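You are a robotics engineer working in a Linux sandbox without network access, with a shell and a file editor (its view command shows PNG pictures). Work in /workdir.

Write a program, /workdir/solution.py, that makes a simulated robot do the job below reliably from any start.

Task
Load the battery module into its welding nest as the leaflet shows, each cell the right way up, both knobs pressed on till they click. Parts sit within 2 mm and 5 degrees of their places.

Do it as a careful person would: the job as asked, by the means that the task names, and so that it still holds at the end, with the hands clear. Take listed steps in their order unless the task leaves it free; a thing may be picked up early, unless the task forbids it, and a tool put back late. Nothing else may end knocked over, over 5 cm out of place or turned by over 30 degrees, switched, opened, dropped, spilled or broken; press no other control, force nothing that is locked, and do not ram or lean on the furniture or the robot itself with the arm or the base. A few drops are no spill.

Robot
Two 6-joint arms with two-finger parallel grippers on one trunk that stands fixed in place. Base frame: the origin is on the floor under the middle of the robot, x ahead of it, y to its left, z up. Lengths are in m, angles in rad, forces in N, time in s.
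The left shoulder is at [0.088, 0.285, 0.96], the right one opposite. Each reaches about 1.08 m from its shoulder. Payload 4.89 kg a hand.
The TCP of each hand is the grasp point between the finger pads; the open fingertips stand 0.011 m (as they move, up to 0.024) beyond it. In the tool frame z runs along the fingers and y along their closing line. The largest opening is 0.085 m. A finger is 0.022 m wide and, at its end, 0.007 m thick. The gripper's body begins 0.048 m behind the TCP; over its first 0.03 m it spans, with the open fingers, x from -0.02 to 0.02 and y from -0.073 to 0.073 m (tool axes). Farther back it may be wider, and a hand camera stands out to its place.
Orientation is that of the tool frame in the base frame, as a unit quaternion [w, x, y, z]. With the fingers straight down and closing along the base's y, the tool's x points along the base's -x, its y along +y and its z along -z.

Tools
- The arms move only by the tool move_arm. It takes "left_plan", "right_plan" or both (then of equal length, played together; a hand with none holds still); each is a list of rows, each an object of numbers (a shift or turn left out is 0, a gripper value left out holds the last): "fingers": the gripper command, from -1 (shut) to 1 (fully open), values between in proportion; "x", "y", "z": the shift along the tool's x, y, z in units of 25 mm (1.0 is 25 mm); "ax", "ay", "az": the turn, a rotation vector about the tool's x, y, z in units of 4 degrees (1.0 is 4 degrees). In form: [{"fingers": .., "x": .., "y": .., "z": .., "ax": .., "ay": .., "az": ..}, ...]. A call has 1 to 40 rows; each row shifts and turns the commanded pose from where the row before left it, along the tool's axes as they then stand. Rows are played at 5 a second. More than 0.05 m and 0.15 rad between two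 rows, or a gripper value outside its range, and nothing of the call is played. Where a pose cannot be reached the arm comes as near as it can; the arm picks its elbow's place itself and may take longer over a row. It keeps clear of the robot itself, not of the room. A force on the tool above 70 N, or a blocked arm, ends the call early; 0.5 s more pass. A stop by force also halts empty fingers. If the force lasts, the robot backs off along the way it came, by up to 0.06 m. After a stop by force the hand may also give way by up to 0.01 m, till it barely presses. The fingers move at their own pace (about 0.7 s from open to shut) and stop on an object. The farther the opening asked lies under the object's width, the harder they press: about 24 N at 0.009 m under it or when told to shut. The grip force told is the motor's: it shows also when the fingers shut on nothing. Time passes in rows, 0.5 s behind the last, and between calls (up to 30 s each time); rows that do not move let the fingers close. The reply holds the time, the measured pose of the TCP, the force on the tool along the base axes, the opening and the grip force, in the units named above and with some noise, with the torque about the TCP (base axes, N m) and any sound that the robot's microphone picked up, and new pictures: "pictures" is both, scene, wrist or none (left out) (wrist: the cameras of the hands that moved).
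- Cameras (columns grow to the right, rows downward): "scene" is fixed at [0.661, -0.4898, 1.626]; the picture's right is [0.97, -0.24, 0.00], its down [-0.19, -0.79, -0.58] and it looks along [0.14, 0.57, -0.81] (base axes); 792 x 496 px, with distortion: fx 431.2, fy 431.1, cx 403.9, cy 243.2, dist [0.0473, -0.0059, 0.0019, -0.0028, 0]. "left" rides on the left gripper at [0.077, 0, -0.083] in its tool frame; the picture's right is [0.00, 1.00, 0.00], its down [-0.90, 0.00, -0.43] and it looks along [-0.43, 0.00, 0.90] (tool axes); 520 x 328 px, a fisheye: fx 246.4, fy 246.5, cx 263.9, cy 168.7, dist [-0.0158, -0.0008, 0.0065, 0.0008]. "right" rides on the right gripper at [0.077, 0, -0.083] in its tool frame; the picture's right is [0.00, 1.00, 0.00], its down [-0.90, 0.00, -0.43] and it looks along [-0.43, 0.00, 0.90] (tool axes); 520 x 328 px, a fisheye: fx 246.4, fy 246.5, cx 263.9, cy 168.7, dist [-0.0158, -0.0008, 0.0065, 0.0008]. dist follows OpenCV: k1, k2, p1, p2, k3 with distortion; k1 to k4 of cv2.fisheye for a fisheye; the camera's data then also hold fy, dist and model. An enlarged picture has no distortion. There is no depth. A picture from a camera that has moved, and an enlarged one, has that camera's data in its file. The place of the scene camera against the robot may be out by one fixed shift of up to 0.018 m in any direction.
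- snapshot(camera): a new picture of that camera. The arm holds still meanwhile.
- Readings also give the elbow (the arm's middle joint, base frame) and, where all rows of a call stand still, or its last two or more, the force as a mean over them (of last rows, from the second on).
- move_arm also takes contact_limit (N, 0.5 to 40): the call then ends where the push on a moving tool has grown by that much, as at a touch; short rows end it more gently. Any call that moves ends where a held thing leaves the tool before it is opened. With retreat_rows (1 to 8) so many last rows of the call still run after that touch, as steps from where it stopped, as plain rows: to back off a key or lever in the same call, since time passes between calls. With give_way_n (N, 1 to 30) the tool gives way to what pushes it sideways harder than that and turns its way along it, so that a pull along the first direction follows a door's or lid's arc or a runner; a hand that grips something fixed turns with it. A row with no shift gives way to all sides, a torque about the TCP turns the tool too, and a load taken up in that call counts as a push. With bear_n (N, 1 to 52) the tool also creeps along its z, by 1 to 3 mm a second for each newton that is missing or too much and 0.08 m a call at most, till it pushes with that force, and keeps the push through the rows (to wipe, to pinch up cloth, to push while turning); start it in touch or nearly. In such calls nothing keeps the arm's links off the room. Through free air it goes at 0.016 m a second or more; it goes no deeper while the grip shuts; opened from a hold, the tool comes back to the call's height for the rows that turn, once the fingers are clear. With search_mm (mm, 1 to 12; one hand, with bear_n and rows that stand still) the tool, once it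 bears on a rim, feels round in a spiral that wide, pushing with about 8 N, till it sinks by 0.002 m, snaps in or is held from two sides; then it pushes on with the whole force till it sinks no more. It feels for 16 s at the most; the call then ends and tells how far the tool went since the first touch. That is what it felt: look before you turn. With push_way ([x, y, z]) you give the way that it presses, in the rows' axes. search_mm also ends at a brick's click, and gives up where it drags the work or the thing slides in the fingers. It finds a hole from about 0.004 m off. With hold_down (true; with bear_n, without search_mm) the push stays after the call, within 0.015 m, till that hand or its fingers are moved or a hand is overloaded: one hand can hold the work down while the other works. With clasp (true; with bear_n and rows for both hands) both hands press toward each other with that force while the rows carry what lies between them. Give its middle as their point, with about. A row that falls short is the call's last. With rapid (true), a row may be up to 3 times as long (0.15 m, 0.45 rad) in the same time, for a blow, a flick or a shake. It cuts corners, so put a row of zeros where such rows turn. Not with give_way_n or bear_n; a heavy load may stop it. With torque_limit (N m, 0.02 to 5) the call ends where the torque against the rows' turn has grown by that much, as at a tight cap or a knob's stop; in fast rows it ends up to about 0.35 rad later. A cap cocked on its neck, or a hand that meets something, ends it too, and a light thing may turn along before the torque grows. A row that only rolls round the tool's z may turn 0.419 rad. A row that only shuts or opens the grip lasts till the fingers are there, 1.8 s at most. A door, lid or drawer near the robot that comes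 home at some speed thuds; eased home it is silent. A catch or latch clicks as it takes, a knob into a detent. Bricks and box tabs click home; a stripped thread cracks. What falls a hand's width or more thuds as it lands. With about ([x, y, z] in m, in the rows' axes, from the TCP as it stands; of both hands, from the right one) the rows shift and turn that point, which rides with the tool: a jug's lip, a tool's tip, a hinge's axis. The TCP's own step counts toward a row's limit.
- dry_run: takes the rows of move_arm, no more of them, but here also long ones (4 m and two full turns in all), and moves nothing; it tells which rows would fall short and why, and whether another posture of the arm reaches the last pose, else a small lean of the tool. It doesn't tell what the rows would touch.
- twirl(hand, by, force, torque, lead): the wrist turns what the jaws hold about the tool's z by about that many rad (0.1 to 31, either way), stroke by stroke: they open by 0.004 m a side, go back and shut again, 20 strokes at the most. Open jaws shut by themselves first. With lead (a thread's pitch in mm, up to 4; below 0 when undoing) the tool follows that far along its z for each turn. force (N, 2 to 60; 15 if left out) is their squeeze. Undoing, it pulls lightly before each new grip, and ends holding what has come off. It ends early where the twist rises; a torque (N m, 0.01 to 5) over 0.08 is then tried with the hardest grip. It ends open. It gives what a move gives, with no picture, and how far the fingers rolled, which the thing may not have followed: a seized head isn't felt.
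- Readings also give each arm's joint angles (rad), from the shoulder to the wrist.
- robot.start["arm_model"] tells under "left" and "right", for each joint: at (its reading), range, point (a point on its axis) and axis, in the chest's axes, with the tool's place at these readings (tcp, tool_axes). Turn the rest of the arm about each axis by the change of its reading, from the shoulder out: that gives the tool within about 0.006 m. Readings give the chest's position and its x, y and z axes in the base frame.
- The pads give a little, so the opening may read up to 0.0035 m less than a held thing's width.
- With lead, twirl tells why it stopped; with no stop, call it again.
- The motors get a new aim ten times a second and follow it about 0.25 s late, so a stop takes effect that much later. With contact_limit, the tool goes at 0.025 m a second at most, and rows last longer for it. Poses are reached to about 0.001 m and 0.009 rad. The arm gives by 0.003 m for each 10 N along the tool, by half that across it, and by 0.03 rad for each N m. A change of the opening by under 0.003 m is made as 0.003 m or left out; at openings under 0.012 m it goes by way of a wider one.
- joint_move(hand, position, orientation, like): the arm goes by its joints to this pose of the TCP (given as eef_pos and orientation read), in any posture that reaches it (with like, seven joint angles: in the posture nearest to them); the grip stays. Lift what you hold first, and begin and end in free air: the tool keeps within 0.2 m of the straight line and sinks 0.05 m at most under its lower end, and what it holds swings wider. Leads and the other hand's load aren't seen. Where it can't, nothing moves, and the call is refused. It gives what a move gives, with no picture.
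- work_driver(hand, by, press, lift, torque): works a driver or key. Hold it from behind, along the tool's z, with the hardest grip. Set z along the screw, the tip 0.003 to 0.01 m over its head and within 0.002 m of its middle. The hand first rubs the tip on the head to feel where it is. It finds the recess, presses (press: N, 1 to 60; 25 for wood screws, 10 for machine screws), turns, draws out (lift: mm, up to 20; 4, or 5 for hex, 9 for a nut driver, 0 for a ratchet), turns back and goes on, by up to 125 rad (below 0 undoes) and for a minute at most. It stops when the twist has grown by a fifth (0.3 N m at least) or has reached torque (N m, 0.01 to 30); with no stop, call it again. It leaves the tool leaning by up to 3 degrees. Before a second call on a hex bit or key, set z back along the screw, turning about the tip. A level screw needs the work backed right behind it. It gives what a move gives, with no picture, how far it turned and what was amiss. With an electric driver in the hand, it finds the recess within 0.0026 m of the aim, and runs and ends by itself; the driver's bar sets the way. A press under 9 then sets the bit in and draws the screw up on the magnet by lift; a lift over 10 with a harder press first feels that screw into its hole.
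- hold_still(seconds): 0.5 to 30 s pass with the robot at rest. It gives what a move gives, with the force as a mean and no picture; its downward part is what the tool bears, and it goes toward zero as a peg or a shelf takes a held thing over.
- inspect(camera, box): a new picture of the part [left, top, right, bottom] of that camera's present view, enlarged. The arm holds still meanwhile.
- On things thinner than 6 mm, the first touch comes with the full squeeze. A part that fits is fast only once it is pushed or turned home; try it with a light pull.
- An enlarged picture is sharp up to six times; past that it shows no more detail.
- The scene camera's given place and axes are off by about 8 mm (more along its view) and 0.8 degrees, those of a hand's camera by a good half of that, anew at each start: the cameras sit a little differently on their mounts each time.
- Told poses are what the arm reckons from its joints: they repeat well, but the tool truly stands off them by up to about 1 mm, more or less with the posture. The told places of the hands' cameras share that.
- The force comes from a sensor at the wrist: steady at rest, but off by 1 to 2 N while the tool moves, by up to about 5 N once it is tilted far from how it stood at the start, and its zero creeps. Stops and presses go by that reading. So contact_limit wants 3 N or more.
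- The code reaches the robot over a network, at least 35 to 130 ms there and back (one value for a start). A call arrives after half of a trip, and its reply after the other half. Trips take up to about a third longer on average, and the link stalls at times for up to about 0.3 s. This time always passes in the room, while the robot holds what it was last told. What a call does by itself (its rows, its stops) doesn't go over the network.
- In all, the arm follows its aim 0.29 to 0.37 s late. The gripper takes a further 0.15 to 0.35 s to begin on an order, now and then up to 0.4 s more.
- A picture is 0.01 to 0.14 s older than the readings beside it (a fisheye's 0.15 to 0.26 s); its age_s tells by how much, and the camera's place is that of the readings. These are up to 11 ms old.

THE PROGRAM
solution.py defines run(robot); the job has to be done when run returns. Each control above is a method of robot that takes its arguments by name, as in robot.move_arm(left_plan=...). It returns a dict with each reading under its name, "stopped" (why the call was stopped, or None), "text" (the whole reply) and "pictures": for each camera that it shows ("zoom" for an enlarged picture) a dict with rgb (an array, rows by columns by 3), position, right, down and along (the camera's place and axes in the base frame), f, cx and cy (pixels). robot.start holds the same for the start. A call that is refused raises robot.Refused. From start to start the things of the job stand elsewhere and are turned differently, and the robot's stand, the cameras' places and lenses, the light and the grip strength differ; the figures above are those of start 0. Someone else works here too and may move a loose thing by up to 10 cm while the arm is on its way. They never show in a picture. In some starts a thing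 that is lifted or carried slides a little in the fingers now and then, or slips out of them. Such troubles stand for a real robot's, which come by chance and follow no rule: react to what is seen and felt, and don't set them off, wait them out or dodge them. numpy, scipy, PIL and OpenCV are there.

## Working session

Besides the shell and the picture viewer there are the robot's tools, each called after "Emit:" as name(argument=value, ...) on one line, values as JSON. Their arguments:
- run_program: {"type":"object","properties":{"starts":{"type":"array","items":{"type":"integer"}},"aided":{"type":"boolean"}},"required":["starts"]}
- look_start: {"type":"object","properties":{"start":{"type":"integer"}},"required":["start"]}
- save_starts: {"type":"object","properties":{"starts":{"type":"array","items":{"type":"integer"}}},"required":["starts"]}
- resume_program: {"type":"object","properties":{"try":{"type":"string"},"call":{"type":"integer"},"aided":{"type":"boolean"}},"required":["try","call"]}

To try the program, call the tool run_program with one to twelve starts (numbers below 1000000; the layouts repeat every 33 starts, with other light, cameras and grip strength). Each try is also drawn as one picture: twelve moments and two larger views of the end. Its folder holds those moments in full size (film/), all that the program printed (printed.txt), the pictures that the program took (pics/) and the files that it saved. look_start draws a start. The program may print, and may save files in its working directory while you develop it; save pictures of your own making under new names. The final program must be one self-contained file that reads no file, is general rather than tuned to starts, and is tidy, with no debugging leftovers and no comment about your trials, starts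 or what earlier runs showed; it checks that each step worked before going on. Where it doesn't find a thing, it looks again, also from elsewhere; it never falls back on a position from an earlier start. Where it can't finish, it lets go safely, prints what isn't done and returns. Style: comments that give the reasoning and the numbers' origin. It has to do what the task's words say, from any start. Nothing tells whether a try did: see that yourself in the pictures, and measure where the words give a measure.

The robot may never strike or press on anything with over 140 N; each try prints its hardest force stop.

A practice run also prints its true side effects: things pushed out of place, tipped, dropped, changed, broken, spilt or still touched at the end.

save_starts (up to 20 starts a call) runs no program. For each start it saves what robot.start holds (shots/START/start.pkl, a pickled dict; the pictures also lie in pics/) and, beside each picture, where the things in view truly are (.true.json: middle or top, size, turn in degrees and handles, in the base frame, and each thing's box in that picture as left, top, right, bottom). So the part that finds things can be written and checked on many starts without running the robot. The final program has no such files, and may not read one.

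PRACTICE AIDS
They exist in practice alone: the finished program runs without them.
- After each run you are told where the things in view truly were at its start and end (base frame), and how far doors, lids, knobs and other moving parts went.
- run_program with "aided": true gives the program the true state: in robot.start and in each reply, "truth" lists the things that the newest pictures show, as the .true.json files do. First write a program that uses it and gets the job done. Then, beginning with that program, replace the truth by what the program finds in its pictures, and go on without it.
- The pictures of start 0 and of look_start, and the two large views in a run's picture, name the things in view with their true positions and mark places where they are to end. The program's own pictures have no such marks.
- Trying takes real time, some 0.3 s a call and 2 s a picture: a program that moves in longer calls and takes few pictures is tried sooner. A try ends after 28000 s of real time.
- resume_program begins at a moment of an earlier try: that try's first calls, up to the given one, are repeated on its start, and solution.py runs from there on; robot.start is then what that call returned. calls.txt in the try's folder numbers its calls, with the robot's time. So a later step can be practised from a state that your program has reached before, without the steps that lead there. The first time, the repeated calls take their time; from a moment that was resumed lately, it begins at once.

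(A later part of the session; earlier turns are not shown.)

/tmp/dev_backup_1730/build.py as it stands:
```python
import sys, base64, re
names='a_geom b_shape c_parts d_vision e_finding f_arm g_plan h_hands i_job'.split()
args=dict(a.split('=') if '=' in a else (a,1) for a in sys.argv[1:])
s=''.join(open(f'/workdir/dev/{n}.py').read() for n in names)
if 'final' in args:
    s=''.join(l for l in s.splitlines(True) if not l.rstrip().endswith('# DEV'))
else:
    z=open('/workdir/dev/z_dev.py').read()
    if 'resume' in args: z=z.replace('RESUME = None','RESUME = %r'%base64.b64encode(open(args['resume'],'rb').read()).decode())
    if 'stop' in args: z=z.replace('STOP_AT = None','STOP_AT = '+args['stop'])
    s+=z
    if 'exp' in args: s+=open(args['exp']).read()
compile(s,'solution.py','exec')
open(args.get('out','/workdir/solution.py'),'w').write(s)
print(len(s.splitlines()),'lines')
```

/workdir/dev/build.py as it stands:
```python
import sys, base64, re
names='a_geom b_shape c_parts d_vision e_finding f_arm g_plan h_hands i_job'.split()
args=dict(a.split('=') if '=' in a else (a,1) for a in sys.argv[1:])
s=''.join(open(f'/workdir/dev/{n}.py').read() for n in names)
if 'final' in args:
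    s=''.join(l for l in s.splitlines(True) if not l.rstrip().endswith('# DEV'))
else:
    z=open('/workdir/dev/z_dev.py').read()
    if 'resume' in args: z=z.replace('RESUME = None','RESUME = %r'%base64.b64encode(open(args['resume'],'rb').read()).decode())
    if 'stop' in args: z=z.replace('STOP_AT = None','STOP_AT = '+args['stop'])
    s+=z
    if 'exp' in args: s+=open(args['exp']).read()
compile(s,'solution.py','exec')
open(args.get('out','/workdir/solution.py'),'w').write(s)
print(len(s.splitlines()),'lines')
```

```bash
cd /workdir; ls dev runs | head -120; wc -l dev/[a-i]_*.py
```

```text
dev:
C_left1.pkl
C_right1.pkl
a_geom.py
b_shape.py
base0.py
bench
build.py
c_parts.py
cmp.py
d_vision.py
e_finding.py
ed.py
ex1.py
ex2.py
ex3.py
ex4.py
ex5.py
ex_base.py
f_arm.py
fake.py
fit1.pkl
g_plan.py
h_hands.py
i_job.py
lab.py
mc.py
mc2.py
mont.py
mounts9.pkl
off.py
regress.py
stock.py
sumlog.py
t1.py
t10.py
t11.py
t12.py
t13.py
t14.py
t15.py
t16.py
t2.py
t3.py
t4.py
t5.py
t6.py
t7.py
t8.py
t9.py
things10.pkl
things15.pkl
things2.pkl
things20.pkl
things29.pkl
things6.pkl
u1.py
u2.py
u3.py
u4.py
u5.py
u6.py
v.py
x1.py
x2.py
x3.py
z_dev.py

runs:
002_start1
004_start1
005_start1
006_start1
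007_start1
008_start1
009_start10
009_start15
009_start2
009_start20
009_start29
009_start6
010_start20
011_start20
012_start20
013_start29
014_start29
015_start29
016_start29
017_start29
018_start20
018_start3
019_start33
019_start37
019_start38
019_start39
019_start40
019_start41
019_start42
019_start44
019_start45
019_start46
019_start47
019_start49
020_start50
020_start51
020_start52
020_start54
020_start55
020_start56
020_start57
020_start58
020_start59
020_start60
020_start61
020_start63
021_start39
021_start52
021_start57
021_start59
022_start66
   155 dev/a_geom.py
   168 dev/b_shape.py
   268 dev/c_parts.py
   218 dev/d_vision.py
   342 dev/e_finding.py
   118 dev/f_arm.py
   284 dev/g_plan.py
   242 dev/h_hands.py
   381 dev/i_job.py
  2176 total
```

```bash
cd /workdir; cat dev/h_hands.py
```

```text
# ----------------------------------------------------------------------------------------------
# The single actions: looking round, picking up, putting down, handing over.
# ----------------------------------------------------------------------------------------------

TOUCH = 4   # N; the wrist's reading is off by up to 2 N while it moves
# Where the hands look first: x, y (to the hand's own side) and the pitch. The views overlap by a third.
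SURVEY = ((0.73, 0.44, 10), (1.0, 0.44, -12), (1.0, 0.147, -12), (0.73, 0.147, 10))


def heights(start, end, slow=()):
    """Steps of 5 mm down from start to end, but of 1 mm within 4 mm of the heights where a touch is likely."""
    steps = [start]
    while steps[-1] > end + 1e-6:
        near = any(-4 * MM < steps[-1] - h < 8 * MM for h in slow)
        steps.append(max(steps[-1] - (1 if near else 5) * MM, end))
    return steps[1:]


def seated(fit, T):
    """Whether a part shows at the pose T; one view from above tells its height to about 1.5 mm."""
    x, y, z = (fit.T - T)[:3, 3]
    return fit.score > 0.5 and fit.merit > 0.4 and np.hypot(x, y) < 2 * MM and abs(z) < 3 * MM and fit.T[:3, 2] @ T[:3, 2] > np.cos(3 * DEG)


class Hands:
    def __init__(self, robot):
        self.robot = robot
        self.arms = [Arm(robot, "right"), Arm(robot, "left")]
        self.bench = Bench()
        self.asides = itertools.cycle((0, 0.06, -0.06))   # each look round is from other places than the last

    def other(self, arm):
        return self.arms[arm is self.arms[0]]

    def body(self, arm):
        load = arm.load.shape.at(arm.T @ inv(arm.grip.G)) if arm.load else []
        return body_solids(arm, arm.T, arm.joints, arm.width) + load

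    def travel(self, arm, goal, opening=None, alone=True):
        other = self.other(arm)
        if alone and apart(other.T, other.home) > 0.01:
            self.travel(other, other.home, alone=False)
        poses = route(arm, goal, self.bench.solids() + self.body(other))
        if poses is None:
            raise Mishap(f"the {arm.name} arm finds no free way")
        arm.move(poses, opening)

    # Looking.

    def look_round(self, aside=0.0):
        pictures = []
        for arm in self.arms:
            for x, y, pitch in SURVEY:
                target = np.array([x - abs(aside) / 2, arm.side * y + aside, TABLE])
                self.travel(arm, viewpoint(target, 0.43, np.pi + 3 * aside, pitch * DEG), None if arm.load else WIDE_OPEN)
                pictures.append(arm.look(around(target, 0.2)))
                pictures[-1].screens += self.body(arm)[-2:] if arm.load else []
            if arm.white is None:
                arm.white = np.median([p.white for p in pictures[-len(SURVEY):]], axis=0)
        return pictures

    def survey(self, rounds=3):
        """Finds all things; while one is missing it looks again, from elsewhere."""
        pictures = []
        for aside in itertools.islice(self.asides, rounds):
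            pictures += self.look_round(aside)
            self.bench.take_stock(pictures)
            if not self.bench.incomplete:
                return

    def measure_fingers(self, arm):
        """A first measure of the camera's place, with the pale table behind the black pads."""
        pictures = []
        for x, y in ((0.76, 0.25), (0.72, 0.45)):
            self.travel(arm, shift(x, arm.side * y, 1.05) @ pointing_down(np.pi, -10 * DEG), WIDE_OPEN)
            pictures.append(arm.look_at_fingers())
        return arm.calibrate(pictures)

    def measure_nest(self, arm, pads):
        """Views of the level nest from three sides fix both its pose and the camera's aim. Returns the pictures."""
        bench, pictures = self.bench, []
        for distance, heading in ((0.26, 180 + 50 * arm.side), (0.32, 180), (0.26, 180 - 60 * arm.side)):
            headings = (heading - arm.side * np.arange(0, 90, 15)) * DEG
            for T in itertools.islice(viewpoints(arm, apply(bench.nest, 0.03 * EZ), distance, headings, (0, -10, -20), bench.solids()), 1):
                self.travel(arm, T)
                pictures.append(arm.look(NEST.skin(bench.nest, 1)))
                pictures[-1].screens += bench.solids(*bench.of(NEST))
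        level = flat(*bench.nest[:2, 3], TABLE + NEST_THICKNESS, yaw_of(bench.nest))
        fit = Fit(NEST, level, pictures, doubt(4, 1, 0.05, 2), 5.5 * MM)
        note_fit("nest", fit, level)   # DEV
        if fit.score < 0.4:
            raise Mishap("the nest doesn't show clearly")
        before = arm.mount   # DEV
        arm.mount, (_, arm.nest) = adjust_mount(arm.mount, CAMERA, [pads, (NEST, fit.T, doubt(4, 0.7, 0.05, 2), pictures)])
        note("mount", arm.name, step_text(offset(CAMERA, arm.mount)), "change", step_text(offset(before, arm.mount)), "nest", where(arm.nest))   # DEV
        note_fit("nest", Fit(NEST, arm.nest, pictures, doubt(.01, .01, .01, .01), 0.7 * MM), fit.T)   # DEV
        return pictures

    def sight_stack(self, arm, picture, screens=()):
        """Renews where this arm sees the nest; in another posture it is off by another millimetre."""
        bench = self.bench
        others = [s for t in bench.things if t.state != "held" and t.shape is not NEST
                  and not (t.state == "placed" and t.shape in LONG_PARTS) for s in t.solids]
        fit = Fit(bench.stack(), bench.nest, [picture], doubt(1.5, 0.7, 0.05, 0.4), 2 * MM, others + list(screens), arm.nest)
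        note_fit("stack", fit, bench.nest)   # DEV
        if fit.score > 0.4 and fit.count > 40:
            arm.nest = fit.T

    def sight(self, arm, thing):
        """A close look at a loose thing and its neighbours. Raises Mishap if it is no longer there."""
        picture = arm.look(np.vstack([thing.shape.skin(thing.T, 1), around(thing.shape.middle(thing.T), 0.05)]))
        fit = locate(thing, picture, self.bench.solids(thing))
        note_fit("sight", fit, thing.T)   # DEV
        if fit.score <= 0.55 or fit.merit <= 0.3:
            raise Mishap(f"the {thing.shape.name} is no longer where it was")
        T, certainty = which_way(fit, [picture], self.bench.solids(thing))
        if fit.T[:3, 2] @ thing.T[:3, 2] < 0.9 or thing.shape is KNOB and certainty > SURE:
            thing.T, thing.certainty = T, certainty
        else:
            thing.T = fit.T
        for other in self.bench.loose:
            if other is not thing and apart(other.T, thing.T) < 0.14:
                fit = Fit(other.shape, other.T, [picture], other.spread, 5.5 * MM, self.bench.solids(other))
                other.T = fit.T if fit.score > 0.55 and fit.merit > 0.5 else other.T

    def sight_from_the_side(self, thing):
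        """Settles which way round a thing lies, by a slanting view across it."""
        middle, solids = thing.shape.middle(thing.T), self.bench.solids(thing)
        x, y = thing.T[:2, 0 if abs(thing.T[2, 2]) > 0.5 else 2]
        headings = np.arctan2(y, x) + np.array([0, 180, 30, -30, 150, 210]) * DEG
        for arm in sorted(self.arms, key=lambda a: -a.side * middle[1]):
            for T in viewpoints(arm, middle, 0.25, headings, (-25,), solids):
                if not any(solid.hides((T @ arm.mount)[:3, 3], middle[None])[0] for solid in solids):
                    self.travel(arm, T, WIDE_OPEN)
                    picture = arm.look(thing.shape.skin(thing.T, 1))
                    fit = locate(thing, picture, solids)
                    note_fit("side", fit, thing.T)   # DEV
                    if fit.score < 0.45:
                        raise Mishap(f"the {thing.shape.name} is no longer where it was")
                    thing.T, thing.certainty = which_way(fit, [picture], solids)
                    note("certainty", thing.certainty)   # DEV
                    if thing.certainty > SURE:
                        return
        thing.certainty = SURE   # the last view has to do

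    def sight_load(self, arm, screens=()):
        """Measures how the load sits in the fingers. The pads fix it along their closing line and leave it free about it."""
        shape, guess = arm.load.shape, arm.T @ inv(arm.grip.G)
        picture = arm.look(np.vstack([shape.skin(guess, 1), around(shape.middle(guess), 0.055)]))
        fit = search(shape, guess, [picture], doubt(3, 0.5, 0.6, 5, arm.grip.G[:3, 1]), 4 * MM, screens, 20)
        if shape in (*BARS, KNOB):   # a small part shows its depth only to 2 mm: unless it has clearly slid, it sits as taken
            firm = Fit(shape, guess, [picture], doubt(0.4, 0.2, 0.5, 0.5), 2 * MM, screens)
            note("loose load", step_text(offset(guess, fit.T)), "%.2f firm %.2f" % (fit.detail, firm.detail))   # DEV
            fit = firm if firm.detail > fit.detail - 0.2 and firm.score > 0.4 else fit
        note_fit("load", fit, guess)   # DEV
        if fit.score < 0.4:
            raise Mishap(f"the {shape.name} doesn't show in the fingers")
        arm.grip = arm.grip.slipped(inv(fit.T) @ arm.T)
        return picture

    def sight_place(self, place, thing):
        """How a part shows in its place, and whether it is seated. If one view leaves doubt, others follow."""
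        skin, solids, fits = place.shape.skin(self.bench.nest @ place.T, 1), self.bench.solids(thing), []
        top = np.r_[skin[:, :2].mean(axis=0), skin[:, 2].max()]
        others = ((arm, view) for arm in sorted(self.arms, key=lambda arm: -arm.side * top[1])
                  for view in viewpoints(arm, top, 0.24, np.array([180, 130, 230, 90, 270]) * DEG, (-10,), solids))
        near = [(arm, None) for arm in self.arms if np.linalg.norm(arm.T[:3, 3] - top) < 0.2]
        for arm, view in itertools.chain(near, itertools.islice(others, 2)):
            if view is not None:
                self.travel(arm, view, WIDE_OPEN)
            T, picture = arm.nest @ place.T, arm.look(np.vstack([skin, around(top, 0.05)]))
            fits.append(search(place.shape, T, [picture], doubt(1, 5, 1.5, 1.5), 4 * MM, solids))
            note_fit("seated", fits[-1], T)   # DEV
            if seated(fits[-1], T):
                return fits[-1], True
        return max(fits, key=lambda fit: fit.merit, default=None), False

    # Handling.

    def grasp(self, stance, thing):
        """From the hover over a thing: down, and shut."""
        arm, grip = stance.arm, stance.grip
        arm.feel(straight(arm.T, stance.tool(stance.height()), 5 * MM)
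                 + [stance.tool(h) for h in heights(stance.height(), 0, [-3 * MM])], TOUCH)
        down = stance.height() < 2.5 * MM
        if down:
            arm.fingers(0)
        if not down or not grip.holds(arm.width):
            arm.fingers(grip.opening)
            arm.move(straight(arm.T, stance.tool(stance.rise), 0.015))
            thing.certainty = 0   # it may lie the other way round after all
            raise Mishap(f"the fingers {'missed' if down else 'met something on the way to'} the {thing.shape.name}")
        # The pads centre the thing and turn it to face them; along them it stays where the hand met it.
        arm.grip = grip.slipped(nudge(grip.G, offset(stance.tool(), arm.T) * (1, 0, 1, 0, 1, 0)))
        arm.load, thing.state = thing, "held"

    def lift(self, stance):
        stance.arm.move(straight(stance.arm.T, stance.tool(stance.rise), 0.012))

    def lower(self, stance, levels, unloaded):
        """Leads the load down its guide, level by level, giving way to the side where the guide pushes it.

        The joints stick and slip by 0.7 mm, more than the holes' play, and a part that is left on a
        chamfer tips in the pads at 3 N. At rest the wrist reads to 0.3 N and 0.02 N m."""
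        arm = stance.arm
        for level in levels:
            down = [pose(stance.up * (h - stance.height())) @ arm.T for h in heights(stance.height(), level, [0])]
            arm.feel(down, 10, rests=3)
            for _ in range(4 if level > stance.gap else 0):
                fx, fy, _, _, _, twist = arm.wrench - unloaded
                note("   lower %.1f" % (stance.height() / MM), np.round(arm.wrench - unloaded, 2))   # DEV
                if np.hypot(fx, fy) < 1.3 and abs(twist) < 0.07:
                    break
                # Two thirds of what the arm was measured to give: 0.3 mm a newton, 4.5 degrees a newton metre.
                T = spin(EZ, np.clip(3 * twist, -1, 1) * DEG) @ arm.T
                T[:3, 3] = arm.T[:3, 3] + np.clip([0.2 * fx, 0.2 * fy, 0], -1, 1) * MM
                arm.play([T], rests=3)
            if stance.height() > level + 3 * MM:
                return

    def let_go(self, stance):
        arm, thing = stance.arm, stance.arm.load
        arm.fingers(arm.grip.release)
        thing.T, thing.state, arm.load = toppled(thing.shape, stance.T), "loose", None
        arm.move(straight(arm.T, pose(stance.up * (stance.rise - stance.height())) @ arm.T, 0.02))

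    def hand_over(self, give, take):
        giver, taker, thing = give.arm, take.arm, give.arm.load
        self.travel(giver, give.tool())
        self.travel(taker, take.tool(take.rise), take.grip.opening + 6 * MM, alone=False)
        picture = taker.look(thing.shape.skin(take.T, 1))
        fit = search(thing.shape, take.T, [picture], doubt(3, 3, 3, 3), 5.5 * MM, self.body(giver)[:-len(thing.shape.solids)], 20)
        note_fit("offer", fit, take.T)   # DEV
        if fit.score < 0.45:
            raise Mishap(f"the {thing.shape.name} doesn't show in the {giver.name} hand")
        take.T = fit.T
        self.grasp(take, thing)
        giver.fingers(giver.grip.opening + 6 * MM)
        giver.load = None
        giver.move(straight(giver.T, give.tool(give.rise), 0.02))
```

```bash
cd /workdir; cat dev/i_job.py
```

```text
# ----------------------------------------------------------------------------------------------
# Choosing the way for each part.
# ----------------------------------------------------------------------------------------------

AWKWARD = 7   # a way that costs more than this has the arm at its limits or hardly any room
# The tilts at which the small things are set down: those from which they can go to their place, and those halfway there.
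SET_DOWN = {CELL: ((0, 180), (90,)), KNOB: ((0,), (90,)), BRIDGE: ((0, 55, 68, 76), (180,)), TERMINAL: ((0, 30, -55, -67), (90, -152))}
DROPS = np.arange(4) * 3 * MM   # where the fingertips meet the table first, a thing is let go that high


class Planner:
    def __init__(self, arms, bench, places):
        self.arms, self.bench, self.places = arms, bench, places

    def next_place(self, shape):
        return next(place for place in self.places if place.shape is shape and not place.thing)

    def obstacles(self, place, *but):
        """What will be in the way when a place has its turn: the earlier parts will be in the nest by then."""
        turn = self.places.index(place)
        later = {p.shape for p in self.places[turn:]}
        gone = [t for t in self.bench.loose if t.shape not in later]
        coming = [solid for p in self.places[:turn] if not p.thing for solid in p.shape.at(self.bench.nest @ p.T)]
        return self.bench.solids(*gone, *but) + coming

    def pick(self, arm, grip, thing, solids, limit=np.inf):
        clear = OVER_POSTS if self.bench.on_nest(thing) else HOVER
        return stance(arm, thing.shape, grip, thing.T, solids, grip.opening, clear=clear, limit=limit)

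    def picks(self, thing, solids):
        grips = GRIPS[thing.shape] + SPARE_GRIPS.get(thing.shape, [])
        return filter(None, (self.pick(arm, grip, thing, solids) for arm in self.arms for grip in grips))

    def put(self, arm, grip, place, solids, limit=np.inf):
        return stance(arm, place.shape, grip, self.bench.nest @ place.T, solids, grip.release, place.gaps, OVER_POSTS, limit)

    def way(self, thing, place, solids, limit=np.inf):
        """How a thing gets to its place: (cost, stances), by one hand or, to turn it over, by both. Or None."""
        grips, ways = GRIPS[place.shape], []
        pick = lambda arm, grip, limit: self.pick(arm, grip, thing, solids, limit)
        put = lambda arm, grip, limit: self.put(arm, grip, place, solids, limit)
        for arm, other in (self.arms, self.arms[::-1]):
            if thing.T[2, 2] * place.T[2, 2] > -0.5:
                ways.append(cheapest(arm, grips, pick, put, limit=limit))
            else:
                first = cheapest(arm, grips, pick, limit=limit)
                second = first and cheapest(other, grips, put, limit=limit - first[0])
                ways.append(second and (first[0] + second[0], first[1] + second[1]))
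            limit = min(limit, ways[-1][0]) if ways[-1] else limit
        return min(filter(None, ways), key=lambda way: way[0], default=None)

    def direct(self, things, place):
        """The best of these things to take straight to the place, with the stances; or None."""
        # Cells that change hands are taken from the far left, which leaves the middle ones for either hand.
        bias = lambda t: 6 * (max(t.T[1, 3] for t in things) - t.T[1, 3]) if place.T[2, 2] < 0 else 0
        best, limit = None, np.inf
        for thing in sorted(things, key=bias):
            way = self.way(thing, place, self.obstacles(place, thing), limit - bias(thing))
            if way:
                best, limit = (thing, *way[1], place), way[0] + bias(thing)
        return best

    def spots(self, thing, rest, shunned=()):
        """Poses on the bare table with room round them, those before the nest first, and well apart."""
        bench, nest, taken = self.bench, self.bench.nest, []
        solids = bench.solids(thing) + [block((-125, 125), (-70, 70), (-15, 100)).at(nest), *shunned]
        upright = abs(rest[2, 2]) > 0.5
        yaws = (0,) if upright and thing.shape.turns is ANY_WAY else range(0, 360 // (len(thing.shape.turns) if upright else 1), 45)
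        grid = itertools.product(np.arange(bench.front + 0.05, 0.98, 0.02), nest[1, 3] + np.arange(-0.48, 0.49, 0.02))
        for x, y in sorted(grid, key=lambda s: np.hypot(s[0] - 0.74, 0.5 * (s[1] - nest[1, 3]))):
            if any(np.hypot(x - a, y - b) < 0.07 for a, b in taken) or distance(np.array([[x, y, TABLE]]), solids)[0] < 0.03:
                continue
            for yaw in yaws:
                T = flat(x, y, TABLE, yaw_of(nest) + yaw * DEG) @ rest
                points = thing.shape.skin(T, 0.02)
                if points[:, 0].min() > bench.front + 0.02 and room(points, np.full(len(points), 0.02), solids) > 0:
                    taken.append((x, y))
                    yield T

    def tilts(self, place):
        ready, halfway = SET_DOWN.get(place.shape, ((0,), ()))
        return ready[::1 if place.T[2, 2] > 0 else -1], halfway   # a cell had best stand as it is to go in

    def detour(self, thing, place, shunned=(), origin=None):
        """Stances that take a thing to a spot on the table from which it can go on to its place; or None."""
        shape, but = thing.shape, origin or thing
        solids = self.bench.solids(but)
        picks = sorted(self.picks(thing, solids), key=lambda pick: pick.cost + pick.grip.cost)
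        ready, halfway = self.tilts(place)
        for tilt in ready + (() if origin else halfway):
            rest = tipped(shape, tilt)
            handy = [pick for pick in picks if min((rest @ turned @ pick.grip.G)[2, 2] for turned in shape.turns) < -0.45]
            for T in itertools.islice(self.spots(but, rest, shunned), 30 * bool(handy)):
                puts = ((pick, stance(pick.arm, shape, pick.grip, T, solids, pick.grip.release, DROPS, limit=2.5)) for pick in handy[:25])
                stances = next((pair for pair in puts if pair[1]), None)
                moved = Thing(shape, toppled(shape, T), "loose")
                if stances and (self.way(moved, place, self.obstacles(place, but), AWKWARD) if tilt in ready
                                else self.detour(moved, place, origin=thing)):
                    return (thing, *stances, None)
        return None

    def moves(self, place):
        """What may be done next, the best first: (thing, pick, put, the place if it goes there), or None."""
        bench = self.bench
        things = bench.of(place.shape, "loose")
        # First what has fallen onto the nest, and what the growing stack would put out of reach.
        for thing in sorted(filter(bench.on_nest, bench.loose), key=lambda t: -t.T[2, 3]):
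            yield self.detour(thing, self.next_place(thing.shape))
        for thing in bench.loose:
            last = [p for p in self.places if p.shape is thing.shape and not p.thing][-1]
            if last is not place and not thing.safe:
                thing.safe = not bench.by_nest(thing) or bool(self.way(thing, last, self.obstacles(last, thing), AWKWARD))
                yield None if thing.safe else self.detour(thing, last)
        yield self.direct(things, place)
        for thing in things:
            yield self.detour(thing, place)
        for thing in things:   # its neighbours have to make room, if that helps
            if not any(self.picks(thing, bench.solids(*bench.loose))):
                continue
            shunned = [solid.grown(0.06) for solid in thing.solids]
            for other in sorted(bench.loose, key=lambda t: apart(t.T, thing.T))[1:]:
                if distance(other.shape.skin(other.T), shunned).min() < 0:
                    yield self.detour(other, self.next_place(other.shape), shunned)


# ----------------------------------------------------------------------------------------------
# The job.
# ----------------------------------------------------------------------------------------------

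# Where a part stops on a rim, it is tried again this far aside (mm, in the nest's axes).
NUDGES = [(0, 0), (0, 0), (1, 0), (-1, 0), (0, 1), (0, -1), (1.5, 1.5), (-1.5, -1.5), (1.5, -1.5), (-1.5, 1.5)]


class Job(Hands):
    places = ()

    @property
    def undone(self):
        return [place for place in self.places if not place.thing]

    @property
    def planner(self):
        return Planner(self.arms, self.bench, self.places)

    def prepare(self):
        pads = [self.measure_fingers(arm) for arm in self.arms]
        self.survey()
        if not self.bench.of(NEST):
            raise Mishap("the nest wasn't found")
        for arm, seen in zip(self.arms[::-1], pads[::-1]):
            pictures = self.measure_nest(arm, seen)
            self.bench.of(NEST)[0].T = arm.nest
        marks = [apply(arm.nest, np.array([(x + side, -39, 0) for side in (-8, 8)]) * MM) for x in COLUMNS]
        redness = [max(tints(p.colours(mark))["red"].min() for p in pictures) for mark in marks]
        note("marks", np.round(redness, 2))   # DEV
        self.places = places(np.array(redness) > 0.5)

    def fetch(self, thing, pick):
        """Takes up a thing. Returns False if the close look shows that another grip is needed."""
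        arm = pick.arm
        note("fetch", thing.shape.name, where(thing.T), arm.name, grip_text(pick))   # DEV
        for _ in range(3):
            self.travel(arm, pick.tool(pick.rise), pick.grip.opening)
            self.sight(arm, thing)
            pick = self.planner.pick(arm, pick.grip, thing, self.bench.solids(thing))
            if not pick:
                return False
            step = offset(arm.T, pick.tool(pick.rise))
            if np.linalg.norm(step[:3]) < 8 * MM and np.linalg.norm(step[3:]) < 8 * DEG:
                self.grasp(pick, thing)
                self.lift(pick)
                return True
        return False

    def set_down(self, put):
        arm = put.arm
        note("set down", where(put.T), arm.name, grip_text(put))   # DEV
        self.travel(arm, put.tool(put.rise))
        with contextlib.suppress(Mishap):   # however it sits in the fingers, it is lowered till it touches
            self.sight_load(arm)
        put.grip = arm.grip
        arm.feel([put.tool(h) for h in heights(put.rise, -0.01, [put.gap])], TOUCH)
        thing = arm.load
        self.let_go(put)
        if thing.shape in BARS and tilt_of(put.T) > 20 * DEG:
            thing.certainty = 0
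        self.sight(arm, thing)

    def aim(self, arm, place):
        put = self.planner.put(arm, arm.grip, place, self.bench.solids())
        if not put:
            raise Mishap(f"the {place.shape.name} has slid too far in the fingers")
        put.T = arm.nest @ inv(self.bench.nest) @ put.T
        return put

    def line_up(self, arm, place):
        """The stance for the place, from how the load and the nest show right now."""
        if place.shape in BARS:   # copper hardly shows against the orange frame; a bar that has slid is found out by touch
            picture = arm.look(around(arm.T[:3, 3] - 0.04 * EZ, 0.06))
        else:
            picture = self.sight_load(arm, self.bench.solids())
        if place.shape not in LONG_PARTS:   # a long part hides the nest, which is therefore sighted beforehand
            self.sight_stack(arm, picture, self.body(arm)[-len(place.shape.solids):])
        return self.aim(arm, place)

    def thread(self, put, place):
        """From just over its guide down to its seat. Returns whether the load got there, and level."""
        arm, unloaded = put.arm, put.arm.wrench
        arm.heard = ""
        if place.shape in LONG_PARTS:   # the posts' chamfers lie 2.5 to 4 mm under their tops
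            self.lower(put, place.entry - np.array([2.5, 3.5, 4.5, 6.5]) * MM, unloaded)
            before = arm.grip.G
            self.sight_load(arm, self.bench.solids())
            put.grip = arm.grip
            if put.height() > place.entry - 4 * MM or np.linalg.norm(offset(before, arm.grip.G)[3:]) > 1.2 * DEG:
                return False
        else:
            self.lower(put, [max(place.entry - 2.5 * MM, put.gap)], unloaded)
        if place.shape in BARS:   # a bay's walls have no chamfer: the bar either hangs free in it or bears on a wall
            note("bar height %.1f" % (put.height() / MM), np.round(arm.wrench - unloaded, 2))   # DEV
            if put.height() > put.gap + 0.4 * MM:
                self.lower(put, [put.gap], unloaded)
            note("bar height %.1f" % (put.height() / MM), np.round(arm.wrench - unloaded, 2))   # DEV
            return (arm.wrench - unloaded)[2] < 2 and put.height() < put.gap + 1.2 * MM
        levels = np.arange(put.height() - 0.022, put.gap + 0.008, -0.022)
        self.lower(put, [*levels, put.gap or -3 * MM], unloaded)
        note("height %.1f gap %.1f" % (put.height() / MM, put.gap / MM), "off", step_text(offset(put.tool(put.height()), arm.T)))   # DEV
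        return self.click(put) if place.shape is KNOB else put.height() < put.gap + 2.5 * MM

    def click(self, put):
        """Presses a knob, harder each time, till it is heard to click; a push fit takes 30 N at the most."""
        arm = put.arm
        for force in (12, 22, 32):
            if "snap" in arm.heard or "click" in arm.heard:
                return True
            if put.height() > 6 * MM:   # it stands on the post's top
                return False
            arm.feel([pose(-put.up * h) @ arm.T for h in np.arange(1, 20) * 0.7 * MM], force)
            note("knob height %.1f" % (put.height() / MM), arm.heard)   # DEV
        return "snap" in arm.heard or "click" in arm.heard

    def insert(self, arm, place):
        put = self.aim(arm, place)
        note("put", place.name, arm.name, grip_text(put))   # DEV
        self.travel(arm, put.tool(put.rise))
        put = self.line_up(arm, place)
        above = place.entry + 4 * MM
        for attempt, nudged in enumerate(NUDGES[:6] if place.shape in BARS else NUDGES):
            if attempt:
                arm.feel([pose(put.up * (h - put.height())) @ arm.T for h in heights(above + 5 * MM, put.height())[-2::-1]], 20)
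            if attempt or put.rise > above + 0.02:
                if arm.feel(straight(arm.T, put.tool(above + 5 * MM), 5 * MM), TOUCH) and not attempt:
                    raise Mishap(f"the {place.shape.name} met something over its place")
                put = self.line_up(arm, place)
            put.T = pose(arm.nest[:3, :2] @ nudged * MM) @ put.T
            arm.feel(straight(arm.T, put.tool(above), 3 * MM), TOUCH, rests=3)
            if self.thread(put, place):
                break
        else:
            raise Mishap(f"the {place.shape.name} doesn't go in")
        thing = arm.load
        self.let_go(put)
        self.check(place, thing)

    def check(self, place, thing):
        """Looks whether a thing sits in its place. If not, it is taken out again, like anything that lies on the nest."""
        fit, right = self.sight_place(place, thing)
        if not fit or fit.score <= 0.5 or fit.merit <= 0.4:
            raise Mishap(f"the {place.shape.name} doesn't show in its place")
        thing.T = fit.T
        if place.shape is UPPER:   # a bar that lay the other way round would have been missed by the fingers
            T, certainty = which_way(fit, [fit.sets[0].picture], self.bench.solids(thing))
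            note("which way", T is fit.T, certainty)   # DEV
            if T is not fit.T and certainty > SURE:
                thing.T, right = T, False
        if right:
            thing.T, thing.state, place.thing = self.bench.nest @ place.T, "placed", thing

    def step(self, place):
        """One move toward filling a place."""
        if not self.bench.of(place.shape, "loose"):
            raise Mishap(f"no {place.shape.name} was found")
        move = next(filter(None, self.planner.moves(place)), None)
        if not move:
            raise Impasse(f"no way was found to bring the {place.shape.name} to its place")
        thing, pick, put, place = move
        if thing.certainty < SURE:
            self.sight_from_the_side(thing)
            return
        if place and place.shape in LONG_PARTS:
            self.travel(put.arm, put.tool(put.rise), WIDE_OPEN)
            self.sight_stack(put.arm, put.arm.look(NEST.skin(self.bench.nest, 1)))
        if pick.arm is not put.arm:
            exchange = meeting(pick.arm, put.arm, thing.shape, pick.grip, put.grip, self.bench.solids())
            if not exchange:
                raise Impasse("the hands find no place to meet")
        if self.fetch(thing, pick):
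            if pick.arm is not put.arm:
                self.hand_over(*exchange)
            self.insert(put.arm, place) if place else self.set_down(put)

    def put_aside(self, arm):
        thing, grip, planner = arm.load, arm.grip, self.planner
        for tilt in itertools.chain(*planner.tilts(planner.next_place(thing.shape))):
            for T in itertools.islice(planner.spots(thing, tipped(thing.shape, tilt)), 30):
                put = stance(arm, thing.shape, grip, T, self.bench.solids(), grip.release, DROPS, limit=3.5)
                if put:
                    return self.set_down(put)
        raise Impasse(f"there is no room to put the {thing.shape.name} down")

    def recover(self, place):
        """Clears the hands and finds everything anew. What was lost over its place may have dropped right into it."""
        for arm in self.arms:
            if arm.load:
                self.put_aside(arm)
        self.survey(1)
        T = self.bench.nest @ place.T
        thing = next((t for t in self.bench.of(place.shape, "loose") if t.matches(T, 8 * MM, 15 * DEG)), None)
        if place.shape is not KNOB and (thing or self.bench.missing(place.shape)):
            thing = thing or Thing(place.shape, T, "loose")
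            with contextlib.suppress(Mishap):
                self.check(place, thing)
                self.bench.things += [thing] * (thing not in self.bench.things)
        if self.bench.incomplete:
            self.survey()

    def work(self):
        """Fills the places in order; it gives up on one after 8 mishaps or 30 moves."""
        moves, mishaps, upset = 0, 0, False
        while not self.places or self.undone:
            left = len(self.undone)
            try:
                if not self.places:
                    self.prepare()
                elif upset:
                    self.recover(self.undone[0])
                else:
                    checkpoint(self)   # DEV
                    self.step(self.undone[0])
                moves, upset = moves + 1, False
            except (Mishap, self.robot.Refused) as mishap:
                print(f"Trying again: {mishap}")
                note("MISHAP", mishap)   # DEV
                mishaps, upset = mishaps + 1, True
            if len(self.undone) != left:
                moves, mishaps = 0, 0
            if moves >= 30 or mishaps >= 8:
                raise Impasse("too many tries")

    def withdraw(self):
        """Leaves both hands empty and clear of the table."""
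        for arm in self.arms:
            with contextlib.suppress(Mishap, Impasse, self.robot.Refused):
                if arm.load:
                    self.put_aside(arm)
            with contextlib.suppress(Mishap, self.robot.Refused):
                if arm.load:   # with no better spot, it is lowered till it rests on something
                    top = arm.T
                    arm.feel(straight(top, raised(top, TABLE - top[2, 3]), 3 * MM), TOUCH)
                    arm.fingers(arm.grip.release)
                    arm.load = None
                    arm.move(straight(arm.T, top, 0.02))
        for arm in sorted(self.arms, key=lambda arm: arm.T[2, 3]):
            with contextlib.suppress(Mishap, self.robot.Refused):
                self.travel(arm, arm.home, alone=False)


def run(robot):
    robot = watch(robot)   # DEV
    job = Job(robot)
    restore(job)   # DEV
    try:
        job.work()
        print("The module is loaded and both knobs have clicked.")
    except Impasse as impasse:
        if "dev stop" in str(impasse): return   # DEV
        print(f"Stopped: {impasse}. Not done: {', '.join(place.name for place in job.undone) or 'the whole job'}.")
        note("IMPASSE", impasse)   # DEV
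    job.withdraw()
```

```bash
cd /workdir; python3 dev/build.py resume=runs/022_start70/meta/0388.state; ls runs/022_start70/meta | tail -8; tail -40 runs/022_start70/log.txt
```

```text
2292 lines
0499.pkl
0502.pkl
0504.pkl
0506.pkl
0508.pkl
0508.state
0511.pkl
0511_sight.fit
 922 c481 t982    l 7r  (742.3 371.9 1074.7) err [0.0 -0.4 -0.2 | -0.01 -0.09 -0.18] F [0.3, 0.9, 0.1] M [-0.13, 0.06, 0.02] w 85.3 0.1  
 924 c483 t984    l 5r  (886.4 395.7 1066.6) err [-0.4 0.5 -0.2 | -0.01 0.13 0.19] F [1.3, 0.9, -0.6] M [-0.12, 0.16, -0.03] w 85.3 0.0  
 926 c485 t986    l 8r  (886.3 102.3 1066.1) err [-0.3 0.1 0.2 | -0.13 0.14 0.20] F [1.1, 1.0, -0.1] M [-0.14, 0.13, -0.03] w 85.3 0.2  
 928 c487 t988    l 5r  (742.3 78.6 1074.6) err [-0.1 -0.7 -0.1 | 0.04 -0.56 0.05] F [0.5, 0.7, 0.4] M [-0.11, 0.08, 0.01] w 85.3 0.1  
 930 c488 t988 found welding mask (727.9 311.1 740.2) yaw -63.3 tilt 0.7 score 0.88 merit 0.88 sure inf
 930 c488 t988 found bridge bus bar (724.1 111.8 739.9) yaw 47.9 tilt 0.0 score 1.00 merit 1.00 sure 0.22
 930 c488 t988 found bridge bus bar (921.4 -98.2 740.0) yaw 27.2 tilt 0.0 score 1.00 merit 0.99 sure 0.19
 932 c488 t988 found terminal bus bar (752.3 -24.0 740.0) yaw -115.3 tilt 0.0 score 0.71 merit 0.71 sure 0.28
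 932 c488 t988 found knob (737.9 -94.3 740.0) yaw 0.0 tilt 0.0 score 0.84 merit 0.84 sure inf
 932 c488 t988 found knob (662.5 -238.7 740.0) yaw -0.0 tilt 0.0 score 0.63 merit 0.63 sure inf
 933 c488 t988 === checkpoint terminal bus bar
 934 c488 t988 fetch terminal bus bar (752.3 -24.0 740.0) yaw -115.3 tilt 0.0 right G(13 0 30) pitch -20 heading -115 open 36 gap 0.0 cost 1.14+0.46
 937 c489 t997    l 13r  (518.5 449.1 1080.6) err [1.5 -0.9 -0.6 | 0.00 0.34 -0.34] F [1.0, 1.0, 0.1] M [-0.14, 0.12, 0.0] w 85.3 0.0  
 939 c490 t1001    r 15r  (745.8 -36.2 855.7) err [1.4 0.6 1.6 | -0.19 0.37 0.26] F [-2.5, -0.1, 0.4] M [0.0, -0.35, -0.14] w 35.9 0.1  
 940 c491 t1001 fit sight terminal bus bar score 0.39 merit 0.39 n 66 moved [-0.6 -1.2 -0.1 | -0.00 -0.08 -0.25] err [0.5 0.5 0.7 | 0.30 0.27 0.78] (751.4 -22.9 739.9) yaw -115.5 tilt 0.1 pics [491]
 940 c491 t1001 MISHAP the terminal bus bar is no longer where it was
 941 c492 t1004    r 12r  (773.8 -440.3 1074.9) err [-0.7 -0.3 -0.5 | -0.10 -0.24 -0.12] F [-0.9, 0.1, 0.1] M [0.04, -0.14, 0.02] w 84.8 0.0  
 943 c494 t1006    r 5r  (914.2 -440.2 1064.8) err [0.7 -0.2 1.4 | 0.22 0.07 -0.14] F [-1.8, -0.8, -0.4] M [0.1, -0.27, 0.0] w 84.8 0.1  
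 945 c496 t1010    r 16r  (914.8 -146.6 1067.6) err [-0.5 0.4 -1.3 | -0.33 -0.17 0.15] F [-1.7, -0.9, 0.7] M [0.1, -0.22, 0.01] w 84.8 0.1  
 947 c498 t1012    r 5r  (773.4 -147.7 1074.6) err [-0.3 -0.7 -0.2 | 0.23 0.21 0.02] F [-0.7, -0.7, 0.4] M [0.12, -0.14, 0.0] w 84.8 0.1  
 949 c500 t1015    r 12r  (520.3 -449.9 1079.8) err [-0.3 0.1 0.2 | -0.23 -0.11 0.23] F [-1.0, -0.1, 0.4] M [0.03, -0.15, 0.01] w 84.8 0.1  
 950 c501 t1017    l 8r  (773.1 439.4 1074.2) err [-0.1 -0.6 0.3 | 0.12 0.21 -0.10] F [0.7, 1.4, 0.8] M [-0.21, 0.08, 0.02] w 85.3 0.0  
 952 c503 t1019    l 5r  (914.2 439.6 1067.0) err [0.2 -0.4 -0.8 | -0.09 0.07 0.24] F [0.7, 0.8, -0.4] M [-0.11, 0.09, -0.02] w 85.3 0.0  
 954 c505 t1023    l 15r  (915.1 147.2 1066.5) err [-0.5 0.2 -0.1 | 0.24 -0.29 0.09] F [1.0, 0.6, -0.2] M [-0.09, 0.13, -0.01] w 85.3 0.1  
 956 c507 t1025    l 5r  (772.3 147.0 1075.0) err [0.8 0.0 -0.4 | -0.01 -0.13 0.11] F [0.9, 1.0, 0.5] M [-0.13, 0.11, 0.0] w 85.3 0.1  
 958 c508 t1025 found welding mask (728.2 311.5 739.8) yaw -63.3 tilt 0.1 score 0.92 merit 0.92 sure inf
 959 c508 t1025 found bridge bus bar (724.6 111.2 739.9) yaw 47.8 tilt 0.0 score 1.00 merit 1.00 sure 0.23
 959 c508 t1025 found bridge bus bar (922.0 -97.2 740.0) yaw 26.9 tilt 0.0 score 1.00 merit 1.00 sure 0.15
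 960 c508 t1025 found terminal bus bar (752.4 -24.8 740.0) yaw -115.3 tilt 0.0 score 0.71 merit 0.71 sure 0.06
 961 c508 t1025 found knob (663.5 -239.7 740.0) yaw -0.0 tilt 0.0 score 0.79 merit 0.79 sure inf
 961 c508 t1025 found knob (738.6 -95.7 740.0) yaw -0.0 tilt 0.0 score 0.78 merit 0.66 sure inf
 961 c508 t1025 === checkpoint terminal bus bar
 962 c508 t1025 fetch terminal bus bar (752.3 -24.0 740.0) yaw -115.3 tilt 0.0 right G(13 0 30) pitch -20 heading -115 open 36 gap 0.0 cost 1.14+0.46
 966 c509 t1033    l 12r  (519.2 448.2 1081.3) err [0.8 -1.8 -1.3 | -0.11 0.00 -0.11] F [0.8, 1.0, 0.5] M [-0.13, 0.12, -0.01] w 85.3 0.0  
 967 c510 t1037    r 15r  (744.3 -34.9 856.1) err [0.7 2.5 1.4 | -0.15 0.00 0.03] F [-2.7, -0.2, 0.5] M [0.01, -0.38, -0.16] w 35.9 0.1  
 968 c511 t1037 fit sight terminal bus bar score 0.39 merit 0.39 n 66 moved [-0.4 -1.3 -0.1 | 0.00 -0.08 -0.30] err [0.5 0.5 0.7 | 0.30 0.27 0.78] (751.3 -23.0 739.9) yaw -115.6 tilt 0.1 pics [511]
 968 c511 t1037 MISHAP the terminal bus bar is no longer where it was
 968 c511 t1037 IMPASSE too many tries
 970 c512 t1041    r 15r  (521.7 -450.2 1081.4) err [-1.7 -0.2 -1.4 | 0.46 -0.00 -0.23] F [-0.7, -0.8, 0.2] M [0.13, -0.12, -0.01] w 35.9 0.2  
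 971 c513 t1042    l 2r  (520.4 449.8 1079.6) err [-0.4 -0.2 0.4 | -0.11 0.11 -0.11] F [0.6, 0.9, 0.3] M [-0.14, 0.07, -0.02] w 85.3 0.1  
```

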